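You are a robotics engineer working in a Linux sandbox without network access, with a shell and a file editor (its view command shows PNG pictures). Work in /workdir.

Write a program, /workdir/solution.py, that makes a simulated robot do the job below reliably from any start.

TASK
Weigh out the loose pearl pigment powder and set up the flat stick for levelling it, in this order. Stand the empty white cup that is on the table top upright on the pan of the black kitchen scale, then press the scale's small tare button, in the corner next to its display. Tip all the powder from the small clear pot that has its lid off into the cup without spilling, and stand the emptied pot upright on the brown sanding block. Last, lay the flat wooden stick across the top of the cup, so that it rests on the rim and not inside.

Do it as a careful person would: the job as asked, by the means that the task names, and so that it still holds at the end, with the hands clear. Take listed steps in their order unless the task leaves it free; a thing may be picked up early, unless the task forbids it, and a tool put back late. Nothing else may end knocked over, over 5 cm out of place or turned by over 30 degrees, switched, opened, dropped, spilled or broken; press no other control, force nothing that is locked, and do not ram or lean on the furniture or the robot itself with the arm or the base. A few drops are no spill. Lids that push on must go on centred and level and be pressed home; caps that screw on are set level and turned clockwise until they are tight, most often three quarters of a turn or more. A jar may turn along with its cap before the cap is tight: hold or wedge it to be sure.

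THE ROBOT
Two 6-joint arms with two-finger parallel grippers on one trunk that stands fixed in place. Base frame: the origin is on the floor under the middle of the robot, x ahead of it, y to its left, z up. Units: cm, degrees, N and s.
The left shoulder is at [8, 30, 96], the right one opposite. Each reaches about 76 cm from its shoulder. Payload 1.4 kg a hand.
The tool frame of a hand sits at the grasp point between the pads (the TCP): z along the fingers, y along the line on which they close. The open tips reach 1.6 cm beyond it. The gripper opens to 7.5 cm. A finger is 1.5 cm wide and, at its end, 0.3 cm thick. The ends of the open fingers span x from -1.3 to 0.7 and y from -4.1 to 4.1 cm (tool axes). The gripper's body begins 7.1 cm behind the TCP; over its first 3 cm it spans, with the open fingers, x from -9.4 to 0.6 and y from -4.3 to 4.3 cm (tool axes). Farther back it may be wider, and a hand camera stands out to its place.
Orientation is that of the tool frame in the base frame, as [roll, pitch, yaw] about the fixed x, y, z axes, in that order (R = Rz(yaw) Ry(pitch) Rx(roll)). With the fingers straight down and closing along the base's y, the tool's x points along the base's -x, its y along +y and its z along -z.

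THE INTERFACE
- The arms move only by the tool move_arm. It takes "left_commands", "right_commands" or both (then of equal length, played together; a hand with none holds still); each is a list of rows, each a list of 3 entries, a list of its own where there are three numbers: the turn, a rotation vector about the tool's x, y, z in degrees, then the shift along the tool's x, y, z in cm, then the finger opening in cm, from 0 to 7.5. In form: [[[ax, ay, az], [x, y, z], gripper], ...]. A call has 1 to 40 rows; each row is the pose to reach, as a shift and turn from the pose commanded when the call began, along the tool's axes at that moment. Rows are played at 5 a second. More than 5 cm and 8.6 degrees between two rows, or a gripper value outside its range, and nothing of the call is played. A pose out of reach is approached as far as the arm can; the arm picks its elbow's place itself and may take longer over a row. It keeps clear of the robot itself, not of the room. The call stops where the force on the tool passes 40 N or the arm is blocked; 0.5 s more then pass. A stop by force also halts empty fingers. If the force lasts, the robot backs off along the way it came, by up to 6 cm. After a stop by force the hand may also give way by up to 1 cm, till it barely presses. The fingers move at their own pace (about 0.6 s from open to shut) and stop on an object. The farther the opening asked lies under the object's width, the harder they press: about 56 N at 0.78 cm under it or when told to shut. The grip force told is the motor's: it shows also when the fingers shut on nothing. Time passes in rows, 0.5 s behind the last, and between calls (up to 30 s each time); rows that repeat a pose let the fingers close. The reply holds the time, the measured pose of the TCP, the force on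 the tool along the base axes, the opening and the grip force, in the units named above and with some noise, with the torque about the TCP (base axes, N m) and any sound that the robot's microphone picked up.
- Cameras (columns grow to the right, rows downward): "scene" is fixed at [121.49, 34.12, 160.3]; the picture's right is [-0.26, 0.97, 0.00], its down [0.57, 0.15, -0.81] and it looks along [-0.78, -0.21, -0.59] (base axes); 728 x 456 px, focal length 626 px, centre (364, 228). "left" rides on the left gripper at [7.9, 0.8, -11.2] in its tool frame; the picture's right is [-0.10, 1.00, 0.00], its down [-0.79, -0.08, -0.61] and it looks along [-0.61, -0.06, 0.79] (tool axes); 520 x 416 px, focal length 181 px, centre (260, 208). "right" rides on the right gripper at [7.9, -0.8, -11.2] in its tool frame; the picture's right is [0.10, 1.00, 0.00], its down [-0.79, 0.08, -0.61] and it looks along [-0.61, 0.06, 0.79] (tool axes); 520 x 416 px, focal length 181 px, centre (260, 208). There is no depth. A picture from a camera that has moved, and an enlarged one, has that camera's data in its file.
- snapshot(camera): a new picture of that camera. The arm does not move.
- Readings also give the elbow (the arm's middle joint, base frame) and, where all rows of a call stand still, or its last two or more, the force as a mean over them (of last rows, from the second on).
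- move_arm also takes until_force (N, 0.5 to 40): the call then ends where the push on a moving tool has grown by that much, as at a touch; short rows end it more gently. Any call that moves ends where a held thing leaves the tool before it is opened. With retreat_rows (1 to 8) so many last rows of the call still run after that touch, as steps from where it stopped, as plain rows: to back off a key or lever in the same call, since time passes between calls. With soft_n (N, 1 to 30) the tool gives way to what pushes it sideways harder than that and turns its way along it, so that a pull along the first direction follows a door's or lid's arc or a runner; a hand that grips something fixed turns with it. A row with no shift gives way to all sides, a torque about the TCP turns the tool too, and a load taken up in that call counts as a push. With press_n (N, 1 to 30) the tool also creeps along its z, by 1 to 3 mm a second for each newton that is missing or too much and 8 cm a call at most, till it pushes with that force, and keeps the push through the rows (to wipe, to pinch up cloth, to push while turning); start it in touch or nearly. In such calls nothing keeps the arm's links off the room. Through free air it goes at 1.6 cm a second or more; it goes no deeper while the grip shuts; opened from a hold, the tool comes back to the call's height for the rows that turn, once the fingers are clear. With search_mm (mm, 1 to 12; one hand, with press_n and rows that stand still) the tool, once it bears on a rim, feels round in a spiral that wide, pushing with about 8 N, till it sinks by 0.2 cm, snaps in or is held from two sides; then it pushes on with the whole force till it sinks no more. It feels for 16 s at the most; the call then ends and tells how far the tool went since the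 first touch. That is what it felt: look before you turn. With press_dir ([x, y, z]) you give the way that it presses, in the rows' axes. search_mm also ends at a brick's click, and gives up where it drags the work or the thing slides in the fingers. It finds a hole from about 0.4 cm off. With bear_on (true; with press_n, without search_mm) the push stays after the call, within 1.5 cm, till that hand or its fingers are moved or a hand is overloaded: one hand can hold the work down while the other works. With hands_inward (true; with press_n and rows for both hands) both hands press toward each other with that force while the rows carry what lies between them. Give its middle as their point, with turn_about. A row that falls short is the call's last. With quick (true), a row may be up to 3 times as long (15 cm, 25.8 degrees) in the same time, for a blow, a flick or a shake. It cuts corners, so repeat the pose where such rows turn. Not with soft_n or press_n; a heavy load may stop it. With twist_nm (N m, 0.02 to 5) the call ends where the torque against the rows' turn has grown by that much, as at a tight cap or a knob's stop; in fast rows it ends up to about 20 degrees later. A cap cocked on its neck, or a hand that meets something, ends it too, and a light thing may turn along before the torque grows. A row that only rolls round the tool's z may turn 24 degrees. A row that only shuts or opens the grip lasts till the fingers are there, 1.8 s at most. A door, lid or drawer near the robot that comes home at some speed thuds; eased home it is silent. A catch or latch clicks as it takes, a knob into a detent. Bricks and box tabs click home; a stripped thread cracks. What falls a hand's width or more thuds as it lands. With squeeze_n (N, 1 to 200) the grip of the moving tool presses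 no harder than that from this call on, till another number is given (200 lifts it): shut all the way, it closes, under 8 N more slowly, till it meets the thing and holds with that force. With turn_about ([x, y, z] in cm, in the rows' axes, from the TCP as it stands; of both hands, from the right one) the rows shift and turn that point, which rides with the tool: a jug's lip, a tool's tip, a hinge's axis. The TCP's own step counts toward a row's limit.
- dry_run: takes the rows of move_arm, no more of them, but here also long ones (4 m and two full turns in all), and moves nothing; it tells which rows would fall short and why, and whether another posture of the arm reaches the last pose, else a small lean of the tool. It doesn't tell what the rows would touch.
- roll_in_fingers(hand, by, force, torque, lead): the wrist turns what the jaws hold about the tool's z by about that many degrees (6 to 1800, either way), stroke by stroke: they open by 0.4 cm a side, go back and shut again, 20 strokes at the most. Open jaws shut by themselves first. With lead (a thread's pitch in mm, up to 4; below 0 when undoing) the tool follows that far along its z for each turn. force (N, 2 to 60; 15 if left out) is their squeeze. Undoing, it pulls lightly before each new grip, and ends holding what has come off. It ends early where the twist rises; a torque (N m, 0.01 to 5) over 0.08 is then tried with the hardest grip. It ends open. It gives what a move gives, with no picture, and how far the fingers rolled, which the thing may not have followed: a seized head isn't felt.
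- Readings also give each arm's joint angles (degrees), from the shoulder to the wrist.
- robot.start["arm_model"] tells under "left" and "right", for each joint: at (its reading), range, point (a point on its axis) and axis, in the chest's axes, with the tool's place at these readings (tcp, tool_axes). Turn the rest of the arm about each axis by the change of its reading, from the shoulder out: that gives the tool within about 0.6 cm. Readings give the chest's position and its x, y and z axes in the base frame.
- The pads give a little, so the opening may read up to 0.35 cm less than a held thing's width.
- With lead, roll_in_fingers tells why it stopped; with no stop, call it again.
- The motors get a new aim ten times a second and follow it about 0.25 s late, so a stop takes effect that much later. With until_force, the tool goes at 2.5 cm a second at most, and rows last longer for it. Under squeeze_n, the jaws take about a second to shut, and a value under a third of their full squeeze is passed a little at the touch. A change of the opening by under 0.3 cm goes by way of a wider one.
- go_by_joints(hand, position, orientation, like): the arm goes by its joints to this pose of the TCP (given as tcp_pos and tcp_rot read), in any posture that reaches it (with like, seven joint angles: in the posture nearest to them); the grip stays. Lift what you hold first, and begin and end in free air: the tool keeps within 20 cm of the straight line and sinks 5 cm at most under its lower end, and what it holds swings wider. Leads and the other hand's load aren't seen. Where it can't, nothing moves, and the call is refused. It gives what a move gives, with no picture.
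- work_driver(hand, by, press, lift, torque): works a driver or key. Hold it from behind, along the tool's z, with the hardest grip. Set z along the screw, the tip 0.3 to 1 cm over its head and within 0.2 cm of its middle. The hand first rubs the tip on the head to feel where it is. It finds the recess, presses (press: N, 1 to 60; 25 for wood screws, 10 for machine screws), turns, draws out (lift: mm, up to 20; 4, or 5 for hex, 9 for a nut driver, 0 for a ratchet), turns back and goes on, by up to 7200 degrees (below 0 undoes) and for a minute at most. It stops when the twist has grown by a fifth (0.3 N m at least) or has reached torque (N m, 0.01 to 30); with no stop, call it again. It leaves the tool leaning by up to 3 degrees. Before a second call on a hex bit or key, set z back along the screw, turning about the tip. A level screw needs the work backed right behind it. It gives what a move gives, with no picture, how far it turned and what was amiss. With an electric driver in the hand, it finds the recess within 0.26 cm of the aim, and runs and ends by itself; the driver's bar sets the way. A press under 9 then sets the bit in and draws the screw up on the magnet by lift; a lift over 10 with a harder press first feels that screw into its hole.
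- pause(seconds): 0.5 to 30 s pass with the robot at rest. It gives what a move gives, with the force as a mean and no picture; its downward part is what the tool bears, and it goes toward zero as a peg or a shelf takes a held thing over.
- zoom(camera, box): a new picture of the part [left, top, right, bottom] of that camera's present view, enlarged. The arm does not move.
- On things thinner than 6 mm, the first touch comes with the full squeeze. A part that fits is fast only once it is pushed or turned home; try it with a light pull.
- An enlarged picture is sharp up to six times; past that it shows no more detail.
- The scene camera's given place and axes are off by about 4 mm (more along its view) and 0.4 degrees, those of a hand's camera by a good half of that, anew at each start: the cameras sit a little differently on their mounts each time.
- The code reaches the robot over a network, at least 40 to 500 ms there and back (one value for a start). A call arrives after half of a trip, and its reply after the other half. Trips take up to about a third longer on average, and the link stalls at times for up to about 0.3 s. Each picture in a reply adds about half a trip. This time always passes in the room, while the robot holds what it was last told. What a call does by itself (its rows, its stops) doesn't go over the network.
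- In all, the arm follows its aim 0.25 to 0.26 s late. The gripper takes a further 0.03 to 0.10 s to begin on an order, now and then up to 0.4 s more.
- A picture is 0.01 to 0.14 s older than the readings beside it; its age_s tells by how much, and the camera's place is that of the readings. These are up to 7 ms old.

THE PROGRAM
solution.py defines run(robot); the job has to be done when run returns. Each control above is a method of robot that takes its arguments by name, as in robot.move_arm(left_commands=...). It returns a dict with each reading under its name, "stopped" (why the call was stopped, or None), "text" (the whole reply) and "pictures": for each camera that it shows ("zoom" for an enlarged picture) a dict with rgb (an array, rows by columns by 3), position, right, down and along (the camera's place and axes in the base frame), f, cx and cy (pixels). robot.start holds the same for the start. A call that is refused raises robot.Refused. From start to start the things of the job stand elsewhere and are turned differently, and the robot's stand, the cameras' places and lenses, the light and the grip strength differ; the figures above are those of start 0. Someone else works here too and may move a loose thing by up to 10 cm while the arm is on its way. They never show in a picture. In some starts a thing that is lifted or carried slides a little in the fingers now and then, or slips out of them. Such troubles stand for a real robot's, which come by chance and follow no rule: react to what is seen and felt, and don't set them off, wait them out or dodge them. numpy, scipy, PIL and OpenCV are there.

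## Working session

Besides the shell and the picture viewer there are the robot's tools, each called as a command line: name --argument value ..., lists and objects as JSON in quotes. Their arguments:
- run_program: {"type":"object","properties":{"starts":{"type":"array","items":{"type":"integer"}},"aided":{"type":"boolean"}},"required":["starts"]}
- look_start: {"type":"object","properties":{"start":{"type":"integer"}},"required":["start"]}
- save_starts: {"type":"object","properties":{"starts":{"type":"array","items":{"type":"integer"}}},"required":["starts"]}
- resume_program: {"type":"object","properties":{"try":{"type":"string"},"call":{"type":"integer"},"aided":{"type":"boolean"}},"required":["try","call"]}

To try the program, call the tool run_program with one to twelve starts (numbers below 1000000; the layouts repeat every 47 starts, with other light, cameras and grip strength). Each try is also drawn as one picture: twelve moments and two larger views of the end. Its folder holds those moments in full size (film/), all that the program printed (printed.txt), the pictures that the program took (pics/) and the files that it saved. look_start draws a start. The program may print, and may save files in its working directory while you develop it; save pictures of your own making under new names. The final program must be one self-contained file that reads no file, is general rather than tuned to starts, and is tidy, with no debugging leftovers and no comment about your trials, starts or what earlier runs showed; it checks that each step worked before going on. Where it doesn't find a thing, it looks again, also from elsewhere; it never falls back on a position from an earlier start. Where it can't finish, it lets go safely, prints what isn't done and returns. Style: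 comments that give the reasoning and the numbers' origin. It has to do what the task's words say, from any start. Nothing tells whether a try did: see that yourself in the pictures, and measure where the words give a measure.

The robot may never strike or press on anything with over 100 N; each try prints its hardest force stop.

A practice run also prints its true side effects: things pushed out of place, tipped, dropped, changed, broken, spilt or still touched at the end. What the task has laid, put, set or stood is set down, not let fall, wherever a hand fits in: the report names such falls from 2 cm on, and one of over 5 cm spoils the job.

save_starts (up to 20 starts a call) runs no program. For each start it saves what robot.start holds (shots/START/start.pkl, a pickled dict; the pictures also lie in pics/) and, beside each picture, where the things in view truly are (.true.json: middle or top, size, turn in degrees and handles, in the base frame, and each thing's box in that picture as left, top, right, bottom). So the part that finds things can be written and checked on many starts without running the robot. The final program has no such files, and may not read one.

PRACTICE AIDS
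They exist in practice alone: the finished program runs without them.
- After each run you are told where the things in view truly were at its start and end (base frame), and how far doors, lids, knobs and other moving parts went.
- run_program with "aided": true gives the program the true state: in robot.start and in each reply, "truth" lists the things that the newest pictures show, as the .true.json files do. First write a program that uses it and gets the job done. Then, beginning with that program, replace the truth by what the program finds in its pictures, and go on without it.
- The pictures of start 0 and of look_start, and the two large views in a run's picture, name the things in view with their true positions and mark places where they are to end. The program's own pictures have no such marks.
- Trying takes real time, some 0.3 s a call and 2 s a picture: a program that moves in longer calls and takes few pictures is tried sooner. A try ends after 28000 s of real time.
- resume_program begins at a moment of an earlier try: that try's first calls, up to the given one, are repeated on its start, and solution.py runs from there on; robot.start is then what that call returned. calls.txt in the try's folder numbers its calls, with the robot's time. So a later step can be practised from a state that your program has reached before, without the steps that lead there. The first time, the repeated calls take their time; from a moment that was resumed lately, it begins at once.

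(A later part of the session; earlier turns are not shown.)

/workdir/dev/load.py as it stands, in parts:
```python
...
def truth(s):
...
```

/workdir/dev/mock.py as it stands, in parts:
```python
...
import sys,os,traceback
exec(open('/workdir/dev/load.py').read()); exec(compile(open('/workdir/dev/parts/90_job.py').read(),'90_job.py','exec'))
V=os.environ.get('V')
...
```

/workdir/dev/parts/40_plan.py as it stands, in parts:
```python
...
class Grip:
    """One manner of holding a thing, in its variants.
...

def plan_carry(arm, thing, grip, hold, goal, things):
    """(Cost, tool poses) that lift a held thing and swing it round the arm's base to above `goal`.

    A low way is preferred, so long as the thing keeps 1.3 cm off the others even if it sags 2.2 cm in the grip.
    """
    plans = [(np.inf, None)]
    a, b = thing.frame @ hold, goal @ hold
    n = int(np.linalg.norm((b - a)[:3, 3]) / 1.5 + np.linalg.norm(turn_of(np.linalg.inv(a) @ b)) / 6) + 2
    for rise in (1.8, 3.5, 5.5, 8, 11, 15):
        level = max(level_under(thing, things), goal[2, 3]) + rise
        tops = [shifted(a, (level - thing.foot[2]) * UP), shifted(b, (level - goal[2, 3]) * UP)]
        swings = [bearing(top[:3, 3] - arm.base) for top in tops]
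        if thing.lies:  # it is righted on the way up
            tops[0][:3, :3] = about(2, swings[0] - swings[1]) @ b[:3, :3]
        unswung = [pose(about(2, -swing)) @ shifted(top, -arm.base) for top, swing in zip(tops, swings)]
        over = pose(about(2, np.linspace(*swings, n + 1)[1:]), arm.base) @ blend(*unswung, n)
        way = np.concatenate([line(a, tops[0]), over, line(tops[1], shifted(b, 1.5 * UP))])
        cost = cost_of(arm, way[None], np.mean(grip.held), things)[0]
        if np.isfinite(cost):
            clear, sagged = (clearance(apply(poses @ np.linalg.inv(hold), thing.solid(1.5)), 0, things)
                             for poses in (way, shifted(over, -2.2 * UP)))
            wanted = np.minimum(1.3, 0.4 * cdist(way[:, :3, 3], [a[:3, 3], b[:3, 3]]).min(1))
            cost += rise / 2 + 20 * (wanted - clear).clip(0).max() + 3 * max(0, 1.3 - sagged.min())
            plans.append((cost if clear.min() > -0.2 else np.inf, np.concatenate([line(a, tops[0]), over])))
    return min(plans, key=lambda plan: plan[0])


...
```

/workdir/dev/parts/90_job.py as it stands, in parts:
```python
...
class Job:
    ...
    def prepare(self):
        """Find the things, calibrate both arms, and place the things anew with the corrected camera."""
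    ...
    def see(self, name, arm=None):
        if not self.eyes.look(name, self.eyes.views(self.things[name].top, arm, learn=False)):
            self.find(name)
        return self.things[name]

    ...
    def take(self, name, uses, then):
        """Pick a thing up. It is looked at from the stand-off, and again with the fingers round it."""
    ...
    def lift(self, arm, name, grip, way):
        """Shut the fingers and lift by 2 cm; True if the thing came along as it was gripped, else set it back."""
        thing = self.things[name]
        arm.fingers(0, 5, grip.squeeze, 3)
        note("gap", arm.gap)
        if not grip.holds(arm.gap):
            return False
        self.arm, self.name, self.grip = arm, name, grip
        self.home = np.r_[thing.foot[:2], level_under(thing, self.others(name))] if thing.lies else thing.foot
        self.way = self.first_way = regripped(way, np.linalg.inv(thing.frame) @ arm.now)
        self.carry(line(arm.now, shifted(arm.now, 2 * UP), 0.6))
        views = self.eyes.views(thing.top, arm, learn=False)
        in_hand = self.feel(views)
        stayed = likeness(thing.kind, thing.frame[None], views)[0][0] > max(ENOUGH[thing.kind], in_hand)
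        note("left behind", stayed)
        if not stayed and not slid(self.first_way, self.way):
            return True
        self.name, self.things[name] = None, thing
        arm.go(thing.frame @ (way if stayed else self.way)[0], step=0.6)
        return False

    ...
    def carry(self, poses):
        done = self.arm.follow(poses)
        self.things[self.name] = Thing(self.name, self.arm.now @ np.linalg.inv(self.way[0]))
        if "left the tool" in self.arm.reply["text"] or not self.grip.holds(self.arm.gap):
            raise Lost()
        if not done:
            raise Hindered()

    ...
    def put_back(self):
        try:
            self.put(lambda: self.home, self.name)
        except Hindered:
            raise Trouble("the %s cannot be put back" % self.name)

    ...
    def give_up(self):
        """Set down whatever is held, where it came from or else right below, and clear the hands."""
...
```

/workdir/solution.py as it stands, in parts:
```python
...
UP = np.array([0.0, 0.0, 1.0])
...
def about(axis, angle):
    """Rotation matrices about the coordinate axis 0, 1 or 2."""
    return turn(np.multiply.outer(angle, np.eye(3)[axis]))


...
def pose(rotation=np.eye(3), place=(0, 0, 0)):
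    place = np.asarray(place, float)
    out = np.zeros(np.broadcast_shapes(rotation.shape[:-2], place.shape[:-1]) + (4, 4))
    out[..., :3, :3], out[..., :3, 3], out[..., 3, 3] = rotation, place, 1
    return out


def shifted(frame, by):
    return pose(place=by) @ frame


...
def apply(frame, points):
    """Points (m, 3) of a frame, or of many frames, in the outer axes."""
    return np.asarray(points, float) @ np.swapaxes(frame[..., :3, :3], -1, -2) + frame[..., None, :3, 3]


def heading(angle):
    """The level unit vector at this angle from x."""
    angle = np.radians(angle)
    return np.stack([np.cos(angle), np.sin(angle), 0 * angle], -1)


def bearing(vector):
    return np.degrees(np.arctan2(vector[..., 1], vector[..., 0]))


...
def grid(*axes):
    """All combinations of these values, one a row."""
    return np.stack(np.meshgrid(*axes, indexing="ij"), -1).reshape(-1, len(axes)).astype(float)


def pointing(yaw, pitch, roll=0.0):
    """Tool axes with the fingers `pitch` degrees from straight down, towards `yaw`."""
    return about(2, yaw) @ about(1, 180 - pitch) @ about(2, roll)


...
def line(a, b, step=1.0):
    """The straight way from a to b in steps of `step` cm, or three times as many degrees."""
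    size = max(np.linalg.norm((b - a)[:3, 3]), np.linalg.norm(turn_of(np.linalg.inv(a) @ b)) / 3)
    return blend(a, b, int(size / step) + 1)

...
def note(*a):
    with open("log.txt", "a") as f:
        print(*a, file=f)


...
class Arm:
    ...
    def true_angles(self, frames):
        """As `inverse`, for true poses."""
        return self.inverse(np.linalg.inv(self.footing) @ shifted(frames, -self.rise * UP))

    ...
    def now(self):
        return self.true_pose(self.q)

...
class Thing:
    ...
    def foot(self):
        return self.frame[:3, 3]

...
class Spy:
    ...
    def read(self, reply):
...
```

```bash
cd /workdir; cat dev/force.py dev/build.sh dev/final.sh dev/note.py dev/rep.py; cat dev/t30.py
```

```text
# usage: force.py START:KIND:FRACTION ...  -> appends a forced-drop hook to solution.py (development only)
import sys,json
S={}
for a in sys.argv[1:]:
    s,k,f=a.split(':')
    t=[t for t in json.load(open(f'/workdir/shots/{int(s)%47}/pics/000_scene.true.json'))['things'] if t['name']=='mixing cup'][0]
    S[tuple(t['centre'][:2])]=(k,eval(f))
open('/workdir/solution.py','a').write('''

FORCE = %r
def force():
    carry, init = Job.carry, Job.__init__
    def init2(self, robot):
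        init(self, robot)
        c = robot.truth["cup"][0][:2]
        self.force = next((v for k, v in FORCE.items() if np.linalg.norm(c - k) < 0.3), None)
        note("FORCE", self.force)
    def carry2(self, poses):
        if self.force and len(poses) > 8:
            k, f = self.force
            if k == self.name or (self.name == "pot" and (k == "full" or k == "empty" and self.emptied and abs(self.way[0][2, 2]) > 0.35)):
                self.force = None
                carry(self, poses[:int(f * len(poses))])
                self.arm.fingers(self.grip.opening, 2)
                self.arm.fingers(0, 3, 20)
                raise Lost()
        carry(self, poses)
    prepare = Job.prepare
    def prepare2(self):
        prepare(self)
        if self.force and self.force[0].startswith("shift"):
            (k, f), self.force = self.force, None
            t = self.things[k[5:]]
            self.things[k[5:]] = Thing(t.kind, shifted(t.frame @ pose(about(2, f[2])), (f[0], f[1], 0)))
    Job.carry, Job.__init__, Job.prepare = carry2, init2, prepare2
force()
'''%S)
cd /workdir; cat dev/parts/10_geo.py dev/note.py $(ls dev/parts/*.py | grep -v 10_geo) dev/hooks.py > solution.py; python3 -c "import ast;ast.parse(open('solution.py').read())"
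cd /workdir; cat dev/parts/*.py | grep -v '^ *note(' > solution.py; python3 -c "import ast;ast.parse(open('solution.py').read())"; wc -l solution.py; awk 'length>120{print FILENAME": "FNR": "length}' solution.py; python3 -m pyflakes solution.py 2>/dev/null

np.set_printoptions(linewidth=220, suppress=True, precision=2)
def note(*a):
    with open("log.txt", "a") as f:
        print(*a, file=f)
# short report of a batch: odd events, big in-hand changes, weak looks
import sys,glob,re,numpy as np
for f in sorted(glob.glob(f'/workdir/runs/{sys.argv[1]}_*/log.txt')):
    L=open(f).read().split('\n'); out=[]; gaps=[]
    for i,l in enumerate(L):
        nxt=L[i+1].strip() if i+1<len(L) else ''
        if l.startswith('gap'): gaps.append(l.split()[1])
        if l.startswith('in hand'):
            v=[np.array(x.split(),float) for x in re.findall(r'\[([^\]]*)\]',l)]
            if (np.linalg.norm(v[1])>(1.0 if 'cup' not in l else 2.2)) or np.linalg.norm(v[2])>11 or 'err  expected' in nxt: out.append(l+' '+nxt)
        if l.startswith('look') and ' True err' not in nxt: out.append(l+' '+nxt)
        if re.match('HINDERED|LOST|stopped|Traceback|release True|release False [^0]|.*Trouble:',l) or re.search('TRUTH (block|scale|lid)',l): out.append(l)
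        if l.startswith('tipped'): gaps.append('tip'+l.split()[1]+l.split()[-1][0])
        if l.startswith('pressed'): gaps.append('press'+l.split()[-1][0])
    print('==',f.split('/')[-2],' '.join(gaps))
    for l in out: print('   ',re.sub(r' +',' ',l).replace('array','')[:200])
exec(open('/workdir/dev/load.py').read())
rows=[]
for s in [k for k in range(47) if k!=39]+[60,64,81,85,75,76,77,78,79,83,87,89,90]:
    arms,W=world(s); c=W['cup']; O=[t for k,t in W.items() if k!='cup']; g=Grip('cup'); pitch=grid([-1,1],np.arange(30,81,2.5))[:,1]; out=[]
    for bx in (2.5,0,-2.5):
        frames=pose(about(2,np.arange(-180,180,10)),c.foot-(bx,0,0)); picks=frames[:,None,None]@g.ways
        e=arms[0].ease(picks.reshape(-1,4,4)).reshape(picks.shape[:3]).min(2).max(0)
        out.append([pitch[e>m].min() if (e>m).any() else 99 for m in(0.1,.8)])
    rows.append((np.linalg.norm((c.foot-arms[0].base)[:2]),s,c.foot[:2],out))
for r in sorted(rows,key=lambda r:-r[0])[:24]: print('%.1f'%r[0],*r[1:])
print(arms[0].low,arms[0].high, np.median([r[0] for r in rows]))
```

```bash
cd /workdir; python3 - <<'EOF'
import re
p='dev/parts/40_plan.py'; s=open(p).read()
s=s.replace('''def plan_carry(arm''','''def drawn_in(arm, frame):
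    """The pose, moved towards the arm's base if it is within 1.2 cm of the full stretch, where a hand hardly rises."""
    return shifted(frame, -max(0, 1.2 - arm.true_angles(frame)[1]) * heading(bearing(frame[:3, 3] - arm.base)))


def plan_carry(arm''')
s=s.replace('''tops = [shifted(a, (level - thing.foot[2]) * UP), shifted(b, (level - goal[2, 3]) * UP)]''','''tops = [drawn_in(arm, shifted(a, (level - thing.foot[2]) * UP)), shifted(b, (level - goal[2, 3]) * UP)]''')
open(p,'w').write(s)
p='dev/parts/90_job.py'; s=open(p).read()
s=s.replace("self.carry(line(arm.now, shifted(arm.now, 2 * UP), 0.6))","self.carry(line(arm.now, drawn_in(arm, shifted(arm.now, 2.5 * UP)), 0.6))")
open(p,'w').write(s)
EOF
sh dev/build.sh; cat >> solution.py <<'EOF'

PIN=[0,0,0,0]
_init=Grip.__init__
def init2(self,use):
    _init(self,use)
    if use=="cup":
        x,depth,y,self.opening=PIN
        side, pitch = grid([-1, 1], np.arange(60, 86, 2.5)).T
        axes = about(0, -side * 6) @ pointing(0 * pitch, pitch)
        corner = np.outer(side, (0, y, 0)) + (x,0,9.5-depth)
        holds, away = pose(axes, corner - axes @ (0.7, 0, 1.6)), np.array([0, 1.5, 3, 4.5])[:, None] * (-0.4, 0, 1)
        self.cost=pitch/4; self.ways = shifted(holds[:, None], away)
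Grip.__init__=init2
def slid(a,b): return False
def _run(robot):
    job=Job(robot); job.prepare()
    home=job.things["cup"].foot
    for v in [(0.8,1.4,3.95,3),(0,1.4,3.95,3),(-0.6,1.4,3.95,3),(0.8,1.0,3.95,3),(0,1.0,3.95,3),(0.8,1.9,3.95,3),(0,1.9,3.95,3),(0.4,1.5,3.6,4.5),(0.4,1.5,3.95,4.5)]:
        PIN[:]=v; note("=== PIN",v,"cup",*robot.truth["cup"])
        try:
            job.take("cup",["cup"],lambda *a:0)
            a=job.arm; c=robot.truth["cup"]
            note("=== held pitch %.0f"%np.degrees(np.arccos(-a.now[2,2])),"gap",a.gap,"cup",*c,"corner",apply(job.way[0],[(0.7,0,1.6)])[0])
            here=a.now; away=shifted(here,3*UP-8*heading(bearing(here[:3,3]-a.base)))
            job.carry(line(here,away)); job.carry(line(away,shifted(away,(0,-6,0)),1.5)); job.carry(line(a.now,away,1.5))
            note("=== carried",a.gap,*robot.truth["cup"])
            job.home=home; job.put_back(); job.see("cup",a)
        except (Trouble,Lost,Hindered) as e:
            note("=== FAIL",repr(e)); 
            if job.name:
                try: job.give_up()
                except Trouble: pass
                job.name=None
EOF
```

```text
(no output)
```

run_program --starts '[89,70,48,93]' --aided true

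```text
start 89: the program ran to its end; ended at 814 s after 269 calls; force stops 0; side effects: mixing cup tipped; picture: runs/031_start89/film.png
truly, at the start (base frame, cm): mixing cup middle [74.6, 9.6, 94.7], turned -27.0 degrees; kitchen scale pan top [57.8, 2.8, 91.8], turned -90.0 degrees; kitchen scale tare button middle [47.4, -2.7, 91.9], slid to -0.0 (shut 0.0, open 0.2); pearl pigment pot middle [59.0, -15.9, 104.0], turned -86.0 degrees; sanding block middle [49.1, -30.4, 91.5], turned 131.0 degrees; stir stick middle [53.0, 27.8, 101.9], turned -105.0 degrees; lid middle [47.0, -14.2, 90.5], turned -90.0 degrees; gloss paint tin middle [53.0, 27.8, 95.9], turned -90.0 degrees; mixing drawer middle [61.5, -36.8, 76.5], slid to 0.0 (shut 0.0, open 38.0); gloss paint tin middle [60.0, -14.2, 95.9], turned -90.0 degrees; glove drawer middle [61.4, 14.5, 76.5], slid to 0.0 (shut 0.0, open 38.0); kitchen scale middle [56.0, 2.8, 90.9], turned -90.0 degrees
truly, at the end (base frame, cm): mixing cup middle [70.7, 18.2, 93.5], turned 14.0 degrees; kitchen scale pan top [57.8, 2.8, 91.8], turned -90.0 degrees; kitchen scale tare button middle [47.4, -2.7, 91.9], slid to -0.0 (shut 0.0, open 0.2); pearl pigment pot middle [59.0, -15.9, 104.0], turned -86.0 degrees; sanding block middle [49.1, -30.4, 91.5], turned 131.0 degrees; stir stick middle [47.8, 39.9, 90.1], turned -123.0 degrees
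truly, parts that move: kitchen scale tare button slides from 0 (shut) to 2 (open) mm: -0 at the start, -0 to -0 on the way, -0 at the end; mixing drawer slides from 0 (shut) to 380 (open) mm: 0 at the start, 0 to 0 on the way, 0 at the end; glove drawer slides from 0 (shut) to 380 (open) mm: 0 at the start, 0 to 0 on the way, 0 at the end; heat gun fan turns from 0 (shut) to 360 (open) degrees: 0 at the start, 0 to 0 on the way, 0 at the end

start 70: the program ran to its end; ended at 631 s after 260 calls; force stops 0; side effects: mixing cup tipped; picture: runs/031_start70/film.png
truly, at the start (base frame, cm): mixing cup middle [77.0, 16.9, 94.7], turned -96.0 degrees; kitchen scale pan top [57.8, 4.7, 91.8], turned -90.0 degrees; kitchen scale tare button middle [47.4, -0.8, 91.9], slid to -0.0 (shut 0.0, open 0.2); pearl pigment pot middle [61.5, -12.0, 104.0], turned -97.0 degrees; sanding block middle [62.1, -26.9, 91.5], turned 110.0 degrees; stir stick middle [53.0, 29.7, 101.9], turned -105.0 degrees; gloss paint tin middle [53.0, 29.7, 95.9], turned -90.0 degrees; lid middle [47.0, -12.3, 90.5], turned -90.0 degrees; gloss paint tin middle [60.0, -12.3, 95.9], turned -90.0 degrees; kitchen scale middle [56.0, 4.7, 90.9], turned -90.0 degrees; mixing drawer middle [61.5, -46.8, 76.5], slid to 0.0 (shut 0.0, open 38.0); glove drawer middle [61.4, 4.5, 76.5], slid to 0.0 (shut 0.0, open 38.0)
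truly, at the end (base frame, cm): kitchen scale pan top [57.8, 4.7, 91.8], turned -90.0 degrees; kitchen scale tare button middle [47.4, -0.8, 91.9], slid to -0.0 (shut 0.0, open 0.2); pearl pigment pot middle [61.5, -12.0, 104.0], turned -97.0 degrees; sanding block middle [62.1, -26.9, 91.5], turned 110.0 degrees; stir stick middle [45.4, 36.8, 90.1], turned -130.0 degrees
truly, parts that move: kitchen scale tare button slides from 0 (shut) to 2 (open) mm: -0 at the start, -0 to -0 on the way, -0 at the end; mixing drawer slides from 0 (shut) to 380 (open) mm: 0 at the start, 0 to 0 on the way, 0 at the end; glove drawer slides from 0 (shut) to 380 (open) mm: 0 at the start, 0 to 0 on the way, 0 at the end

start 48: the program ran to its end; ended at 773 s after 256 calls; force stops 0; side effects: mixing cup tipped; small paint tin was pushed out of place; mixing cup was dropped, not set down; picture: runs/031_start48/film.png
truly, at the start (base frame, cm): mixing cup middle [72.7, 1.8, 94.7], turned -8.0 degrees; kitchen scale pan top [52.8, -12.2, 91.8], turned -90.0 degrees; kitchen scale tare button middle [42.4, -17.7, 91.9], slid to -0.0 (shut 0.0, open 0.2); pearl pigment pot middle [56.2, -28.6, 104.0], turned 143.0 degrees; sanding block middle [51.2, -42.4, 91.5], turned -138.0 degrees; stir stick middle [48.0, 12.8, 101.9], turned -105.0 degrees; lid middle [42.0, -29.2, 90.5], turned -90.0 degrees; gloss paint tin middle [55.0, -29.2, 95.9], turned -90.0 degrees; gloss paint tin middle [48.0, 12.8, 95.9], turned -90.0 degrees; kitchen scale middle [51.0, -12.2, 90.9], turned -90.0 degrees; glove drawer middle [56.4, -10.5, 76.5], slid to 0.0 (shut 0.0, open 38.0); clamp drawer middle [56.5, 50.2, 76.5], slid to 0.0 (shut 0.0, open 38.0);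 mixing drawer middle [56.5, -61.8, 76.5], slid to 0.0 (shut 0.0, open 38.0)
truly, at the end (base frame, cm): kitchen scale pan top [52.8, -12.2, 91.8], turned -90.0 degrees; kitchen scale tare button middle [42.4, -17.7, 91.9], slid to -0.0 (shut 0.0, open 0.2); pearl pigment pot middle [56.2, -28.6, 104.0], turned 143.0 degrees; sanding block middle [51.2, -42.4, 91.5], turned -138.0 degrees; stir stick middle [42.8, 17.2, 101.9], turned -96.0 degrees; lid middle [42.0, -29.2, 90.5], turned -90.0 degrees
truly, parts that move: kitchen scale tare button slides from 0 (shut) to 2 (open) mm: -0 at the start, -0 to -0 on the way, -0 at the end; glove drawer slides from 0 (shut) to 380 (open) mm: 0 at the start, 0 to 0 on the way, 0 at the end; clamp drawer slides from 0 (shut) to 380 (open) mm: 0 at the start, 0 to 0 on the way, 0 at the end; mixing drawer slides from 0 (shut) to 380 (open) mm: 0 at the start, 0 to 0 on the way, 0 at the end

start 93: the program ran to its end; ended at 747 s after 270 calls; force stops 0; side effects: mixing cup tipped; small paint tin was pushed out of place; picture: runs/031_start93/film.png
truly, at the start (base frame, cm): mixing cup middle [72.8, -0.3, 94.7], turned -131.0 degrees; kitchen scale pan top [52.8, -12.5, 91.8], turned -90.0 degrees; kitchen scale tare button middle [42.4, -18.0, 91.9], slid to -0.0 (shut 0.0, open 0.2); pearl pigment pot middle [53.8, -28.4, 104.0], turned 116.0 degrees; sanding block middle [43.8, -50.6, 91.5], turned -50.0 degrees; stir stick middle [48.0, 12.5, 101.9], turned -105.0 degrees; lid middle [42.0, -29.5, 90.5], turned -90.0 degrees; gloss paint tin middle [55.0, -29.5, 95.9], turned -90.0 degrees; gloss paint tin middle [48.0, 12.5, 95.9], turned -90.0 degrees; kitchen scale middle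 [51.0, -12.5, 90.9], turned -90.0 degrees; glove drawer middle [56.4, -5.5, 76.5], slid to 0.0 (shut 0.0, open 38.0); clamp drawer middle [56.5, 55.2, 76.5], slid to 0.0 (shut 0.0, open 38.0); mixing drawer middle [56.5, -56.8, 76.5], slid to 0.0 (shut 0.0, open 38.0)
truly, at the end (base frame, cm): kitchen scale pan top [52.8, -12.5, 91.8], turned -90.0 degrees; kitchen scale tare button middle [42.4, -18.0, 91.9], slid to -0.0 (shut 0.0, open 0.2); pearl pigment pot middle [53.8, -28.4, 104.0], turned 116.0 degrees; sanding block middle [43.8, -50.6, 91.5], turned -50.0 degrees; stir stick middle [43.3, 17.2, 101.9], turned -91.0 degrees
truly, parts that move: kitchen scale tare button slides from 0 (shut) to 2 (open) mm: -0 at the start, -0 to -0 on the way, -0 at the end; glove drawer slides from 0 (shut) to 380 (open) mm: 0 at the start, 0 to 0 on the way, 0 at the end; clamp drawer slides from 0 (shut) to 380 (open) mm: 0 at the start, 0 to 0 on the way, 0 at the end; mixing drawer slides from 0 (shut) to 380 (open) mm: 0 at the start, 0 to 0 on the way, 0 at the end
```

```bash
cd /workdir; for s in 89 70 48 93; do echo "######## $s"; grep "===\|^gap\|stopped\|TRUTH stick" runs/031_start$s/log.txt | cut -c1-190 | head -48; done
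```

```text
######## 89
=== PIN (0.8, 1.4, 3.95, 3) cup [74.6  9.6 94.7] [90.0, 99.5] -27.0 0
gap 0.67
=== held pitch 72 gap 0.62 cup [72.6  9.9 95.3] [90.3, 100.3] -10.0 4 corner [ 1.32 -3.62  8.46]
=== carried 0.62 [65.5 12.3 97.9] [92.9, 103.0] -10.0 4
=== FAIL Trouble('the cup cannot be put back')
    TRUTH stick [ 52.6  28.2 102.7] [101.0, 104.4] -111.0 9
    TRUTH stick [47.8 39.9 90.1] [90.0, 90.2] -123.0 0
=== PIN (0, 1.4, 3.95, 3) cup [70.7 18.2 93.5] [87.5, 99.4] 14.0 81
=== FAIL Trouble('the cup is nowhere to be seen')
=== PIN (-0.6, 1.4, 3.95, 3) cup [70.7 18.2 93.5] [87.5, 99.4] 14.0 81
=== FAIL Trouble('the cup is nowhere to be seen')
=== PIN (0.8, 1.0, 3.95, 3) cup [70.7 18.2 93.5] [87.5, 99.4] 14.0 81
=== FAIL Trouble('the cup is nowhere to be seen')
=== PIN (0, 1.0, 3.95, 3) cup [70.7 18.2 93.5] [87.5, 99.4] 14.0 81
=== FAIL Trouble('the cup is nowhere to be seen')
=== PIN (0.8, 1.9, 3.95, 3) cup [70.7 18.2 93.5] [87.5, 99.4] 14.0 81
=== FAIL Trouble('the cup is nowhere to be seen')
=== PIN (0, 1.9, 3.95, 3) cup [70.7 18.2 93.5] [87.5, 99.4] 14.0 81
=== FAIL Trouble('the cup is nowhere to be seen')
=== PIN (0.4, 1.5, 3.6, 4.5) cup [70.7 18.2 93.5] [87.5, 99.4] 14.0 81
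=== FAIL Trouble('the cup is nowhere to be seen')
=== PIN (0.4, 1.5, 3.95, 4.5) cup [70.7 18.2 93.5] [87.5, 99.4] 14.0 81
=== FAIL Trouble('the cup is nowhere to be seen')
######## 70
=== PIN (0.8, 1.4, 3.95, 3) cup [77.  16.9 94.7] [90.0, 99.5] -96.0 0
gap 0.67
=== held pitch 74 gap 0.58 cup [75.8 17.1 95.3] [90.2, 100.5] -88.0 4 corner [ 1.21 -3.88  8.31]
=== carried 0.59 [68.  18.7 97.7] [92.5, 102.8] -89.0 4
=== PIN (0, 1.4, 3.95, 3) cup [77.5 16.3 94.7] [90.0, 99.5] -94.0 0
gap 0.52
=== held pitch 74 gap 0.53 cup [76.  16.5 95.9] [90.5, 101.3] -81.0 7 corner [ 0.94 -3.92  8.78]
=== carried 0.52 [68.3 18.5 98.2] [92.9, 103.6] -81.0 6
=== FAIL Trouble('the cup cannot be put back')
=== PIN (-0.6, 1.4, 3.95, 3) cup [78.1 15.5 94.7] [90.0, 99.5] -90.0 0
gap 0.66
=== held pitch 72 gap 0.59 cup [76.5 15.7 95.2] [89.1, 101.4] -111.0 15 corner [0.96 3.71 7.58]
=== carried 0.59 [68.8 17.  97.4] [91.3, 103.6] -111.0 15
=== FAIL Trouble('the cup cannot be put back')
    TRUTH stick [ 52.6  29.8 101.9] [101.8, 102.0] -110.0 0
    TRUTH stick [ 50.9  30.7 101.9] [101.8, 102.0] -131.0 0
=== PIN (0.8, 1.0, 3.95, 3) cup [70.4 17.3 94.7] [90.0, 99.5] -109.0 0
gap 0.29
=== held pitch 62 gap 0.29 cup [70.  17.6 96.7] [91.9, 101.5] -113.0 1 corner [ 0.3  -4.14  8.81]
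=== carried 0.29 [62.4 19.5 99.1] [94.3, 103.9] -112.0 1
=== FAIL Trouble('the cup cannot be put back')
=== PIN (0, 1.0, 3.95, 3) cup [62.4 19.5 94.7] [90.0, 99.5] -113.0 0
gap 0.2
=== held pitch 60 gap 0.2 cup [62.2 19.5 96.3] [91.4, 101.3] -109.0 3 corner [ 0.02 -4.01  8.87]
=== carried 0.2 [54.6 20.2 99.3] [94.1, 104.5] -111.0 5
=== FAIL Trouble('the cup cannot be put back')
=== PIN (0.8, 1.9, 3.95, 3) cup [55.3 19.4 94.7] [90.0, 99.5] -114.0 0
gap 0.72
=== held pitch 60 gap 0.6 cup [55.4 18.7 96.6] [91.5, 101.7] -110.0 4 corner [ 0.65 -3.64  7.79]
    TRUTH stick [ 50.6  31.  101.9] [101.8, 102.0] -136.0 0
=== carried 0.6 [47.6 21.1 99.4] [94.3, 104.4] -109.0 4
=== FAIL Trouble('the cup cannot be put back')
=== PIN (0, 1.9, 3.95, 3) cup [48.  21.1 94.7] [90.0, 99.5] -110.0 0
gap 0.62
=== held pitch 60 gap 0.59 cup [47.3 21.  97. ] [91.8, 102.3] -96.0 5 corner [ 0.88 -3.71  7.7 ]
    TRUTH stick [45.4 36.8 90.1] [90.0, 90.2] -130.0 180
=== carried 0.62 [ 39.8  23.2 100.5] [95.2, 105.9] -96.0 6
=== FAIL Trouble('the cup cannot be put back')
=== PIN (0.4, 1.5, 3.6, 4.5) cup [71.4 23.2  3.5] [-1.5, 8.5] -90.0 81
=== FAIL Trouble('the cup is nowhere to be seen')
=== PIN (0.4, 1.5, 3.95, 4.5) cup [71.4 23.2  3.5] [-1.5, 8.5] -90.0 81
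=== FAIL Trouble('the cup is nowhere to be seen')
######## 48
=== PIN (0.8, 1.4, 3.95, 3) cup [72.7  1.8 94.7] [90.0, 99.5] -8.0 0
gap 0.67
=== held pitch 70 gap 0.66 cup [71.5  1.7 97.8] [92.6, 103.0] -2.0 5 corner [ 1.39 -3.66  7.89]
    TRUTH stick [ 45.6  14.2 101.9] [101.8, 102.0] -109.0 0
=== carried 0.66 [ 64.5   4.9 100.3] [95.1, 105.6] -2.0 5
=== FAIL Trouble('the cup cannot be put back')
    TRUTH stick [ 44.1  15.  101.9] [101.8, 102.0] -109.0 0
    TRUTH stick [ 42.8  17.2 101.9] [101.8, 102.0] -96.0 0
=== PIN (0, 1.4, 3.95, 3) cup [65.1  4.5 94.7] [90.0, 99.5] -7.0 0
gap 0.42
=== held pitch 60 gap 0.43 cup [64.4  3.9 96.4] [91.5, 101.3] -14.0 2 corner [0.58 4.09 8.3 ]
=== carried 0.43 [ 57.7  -0.4 100.1] [95.1, 105.1] -14.0 3
=== FAIL Trouble('the cup cannot be put back')
=== PIN (-0.6, 1.4, 3.95, 3) cup [57.9 -0.2 94.7] [90.0, 99.5] -14.0 0
gap 0.51
=== held pitch 60 gap 0.46 cup [57.3 -0.7 96.3] [91.2, 101.4] 2.0 5 corner [ 0.6  -3.91  8.44]
=== carried 0.46 [49.9 -4.3 99.4] [94.2, 104.5] 2.0 5
=== FAIL Trouble('the cup cannot be put back')
=== PIN (0.8, 1.0, 3.95, 3) cup [50.5 -4.2 96.5] [91.8, 101.3] 3.0 0
gap 0.36
=== held pitch 60 gap 0.36 cup [51.  -4.1 98.5] [93.7, 103.3] 0.0 1 corner [ 0.41 -3.92  8.42]
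=== carried 0.36 [ 43.7  -7.6 101.3] [96.6, 106.1] 0.0 0
=== FAIL Trouble('the cup cannot be put back')
=== PIN (0, 1.0, 3.95, 3) cup [43.8 -7.5 96.5] [91.8, 101.3] 0.0 0
gap 0.36
=== held pitch 60 gap 0.38 cup [43.5 -7.8 99.3] [94.5, 104.2] 9.0 2 corner [ 0.54 -4.04  8.35]
=== carried 0.36 [ 36.2 -11.4 101.9] [97.1, 106.7] 9.0 1
=== FAIL Trouble('the cup cannot be put back')
=== PIN (0.8, 1.9, 3.95, 3) cup [ 36.6 -11.1  94.7] [90.0, 99.5] 10.0 0
gap 0.7
=== held pitch 61 gap 0.65 cup [ 36.7 -11.5  97.2] [92.2, 102.3] 13.0 4 corner [ 1.17 -3.69  7.34]
=== carried 0.65 [ 29.4 -15.  100.5] [95.3, 105.6] 13.0 5
=== FAIL Trouble('the cup cannot be put back')
=== PIN (0, 1.9, 3.95, 3) cup [ 29.3 -15.   95.2] [90.1, 100.3] 13.0 4
=== FAIL Trouble('the cup is nowhere to be seen')
=== PIN (0.4, 1.5, 3.6, 4.5) cup [ 29.3 -15.   95.2] [90.1, 100.3] 13.0 4
=== FAIL Trouble('the cup is nowhere to be seen')
=== PIN (0.4, 1.5, 3.95, 4.5) cup [ 29.3 -15.   95.2] [90.1, 100.3] 13.0 4
=== FAIL Trouble('the cup is nowhere to be seen')
######## 93
=== PIN (0.8, 1.4, 3.95, 3) cup [72.8 -0.3 94.7] [90.0, 99.5] -131.0 0
gap 0.62
=== held pitch 72 gap 0.62 cup [71.7  0.  98.2] [93.1, 103.3] -111.0 5 corner [ 1.02 -3.65  8.05]
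    TRUTH stick [ 45.9  13.9 101.9] [101.8, 102.0] -107.0 0
=== carried 0.62 [ 64.7   3.  100.8] [95.6, 106.1] -112.0 6
=== FAIL Trouble('the cup cannot be put back')
    TRUTH stick [ 44.6  14.7 101.9] [101.8, 102.0] -110.0 0
    TRUTH stick [ 43.3  17.2 101.9] [101.8, 102.0] -91.0 0
=== PIN (0, 1.4, 3.95, 3) cup [65.9  2.9 94.7] [90.0, 99.5] -121.0 0
gap 0.53
=== held pitch 61 gap 0.53 cup [65.5  3.4 98.8] [93.9, 103.7] -111.0 2 corner [ 0.62 -3.9   7.84]
=== carried 0.53 [ 58.3   6.8 101.3] [96.4, 106.2] -112.0 2
=== FAIL Trouble('the cup cannot be put back')
=== PIN (-0.6, 1.4, 3.95, 3) cup [58.5  6.7 94.7] [90.0, 99.5] -115.0 0
gap 0.52
=== held pitch 60 gap 0.51 cup [57.6  6.  97.2] [92.2, 102.1] -89.0 2 corner [ 0.6  -3.96  8.06]
=== carried 0.51 [ 50.7   1.8 100.5] [95.5, 105.5] -89.0 3
=== FAIL Trouble('the cup cannot be put back')
=== PIN (0.8, 1.0, 3.95, 3) cup [50.8  2.1 94.7] [90.0, 99.5] -89.0 0
gap 0.38
=== held pitch 60 gap 0.38 cup [51.1  2.4 96.8] [92.0, 101.6] -95.0 1 corner [ 0.41 -4.01  8.66]
=== carried 0.38 [44.1 -1.8 99.7] [94.8, 104.5] -94.0 1
=== FAIL Trouble('the cup cannot be put back')
=== PIN (0, 1.0, 3.95, 3) cup [44.4 -0.5 94.7] [90.0, 99.5] -98.0 0
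gap 0.45
=== held pitch 60 gap 0.45 cup [44.3 -0.7 97.3] [92.6, 102.1] -102.0 0 corner [0.27 4.14 8.57]
=== carried 0.45 [37.9 -6.2 99.8] [94.9, 104.6] -102.0 1
=== FAIL Trouble('the cup cannot be put back')
=== PIN (0.8, 1.9, 3.95, 3) cup [43.3 -8.9  3.5] [-3.3, 10.3] -102.0 81
=== FAIL Trouble('the cup is nowhere to be seen')
=== PIN (0, 1.9, 3.95, 3) cup [43.3 -8.9  3.5] [-3.3, 10.3] -102.0 81
=== FAIL Trouble('the cup is nowhere to be seen')
=== PIN (0.4, 1.5, 3.6, 4.5) cup [43.3 -8.9  3.5] [-3.3, 10.3] -102.0 81
=== FAIL Trouble('the cup is nowhere to be seen')
=== PIN (0.4, 1.5, 3.95, 4.5) cup [43.3 -8.9  3.5] [-3.3, 10.3] -102.0 81
=== FAIL Trouble('the cup is nowhere to be seen')
```

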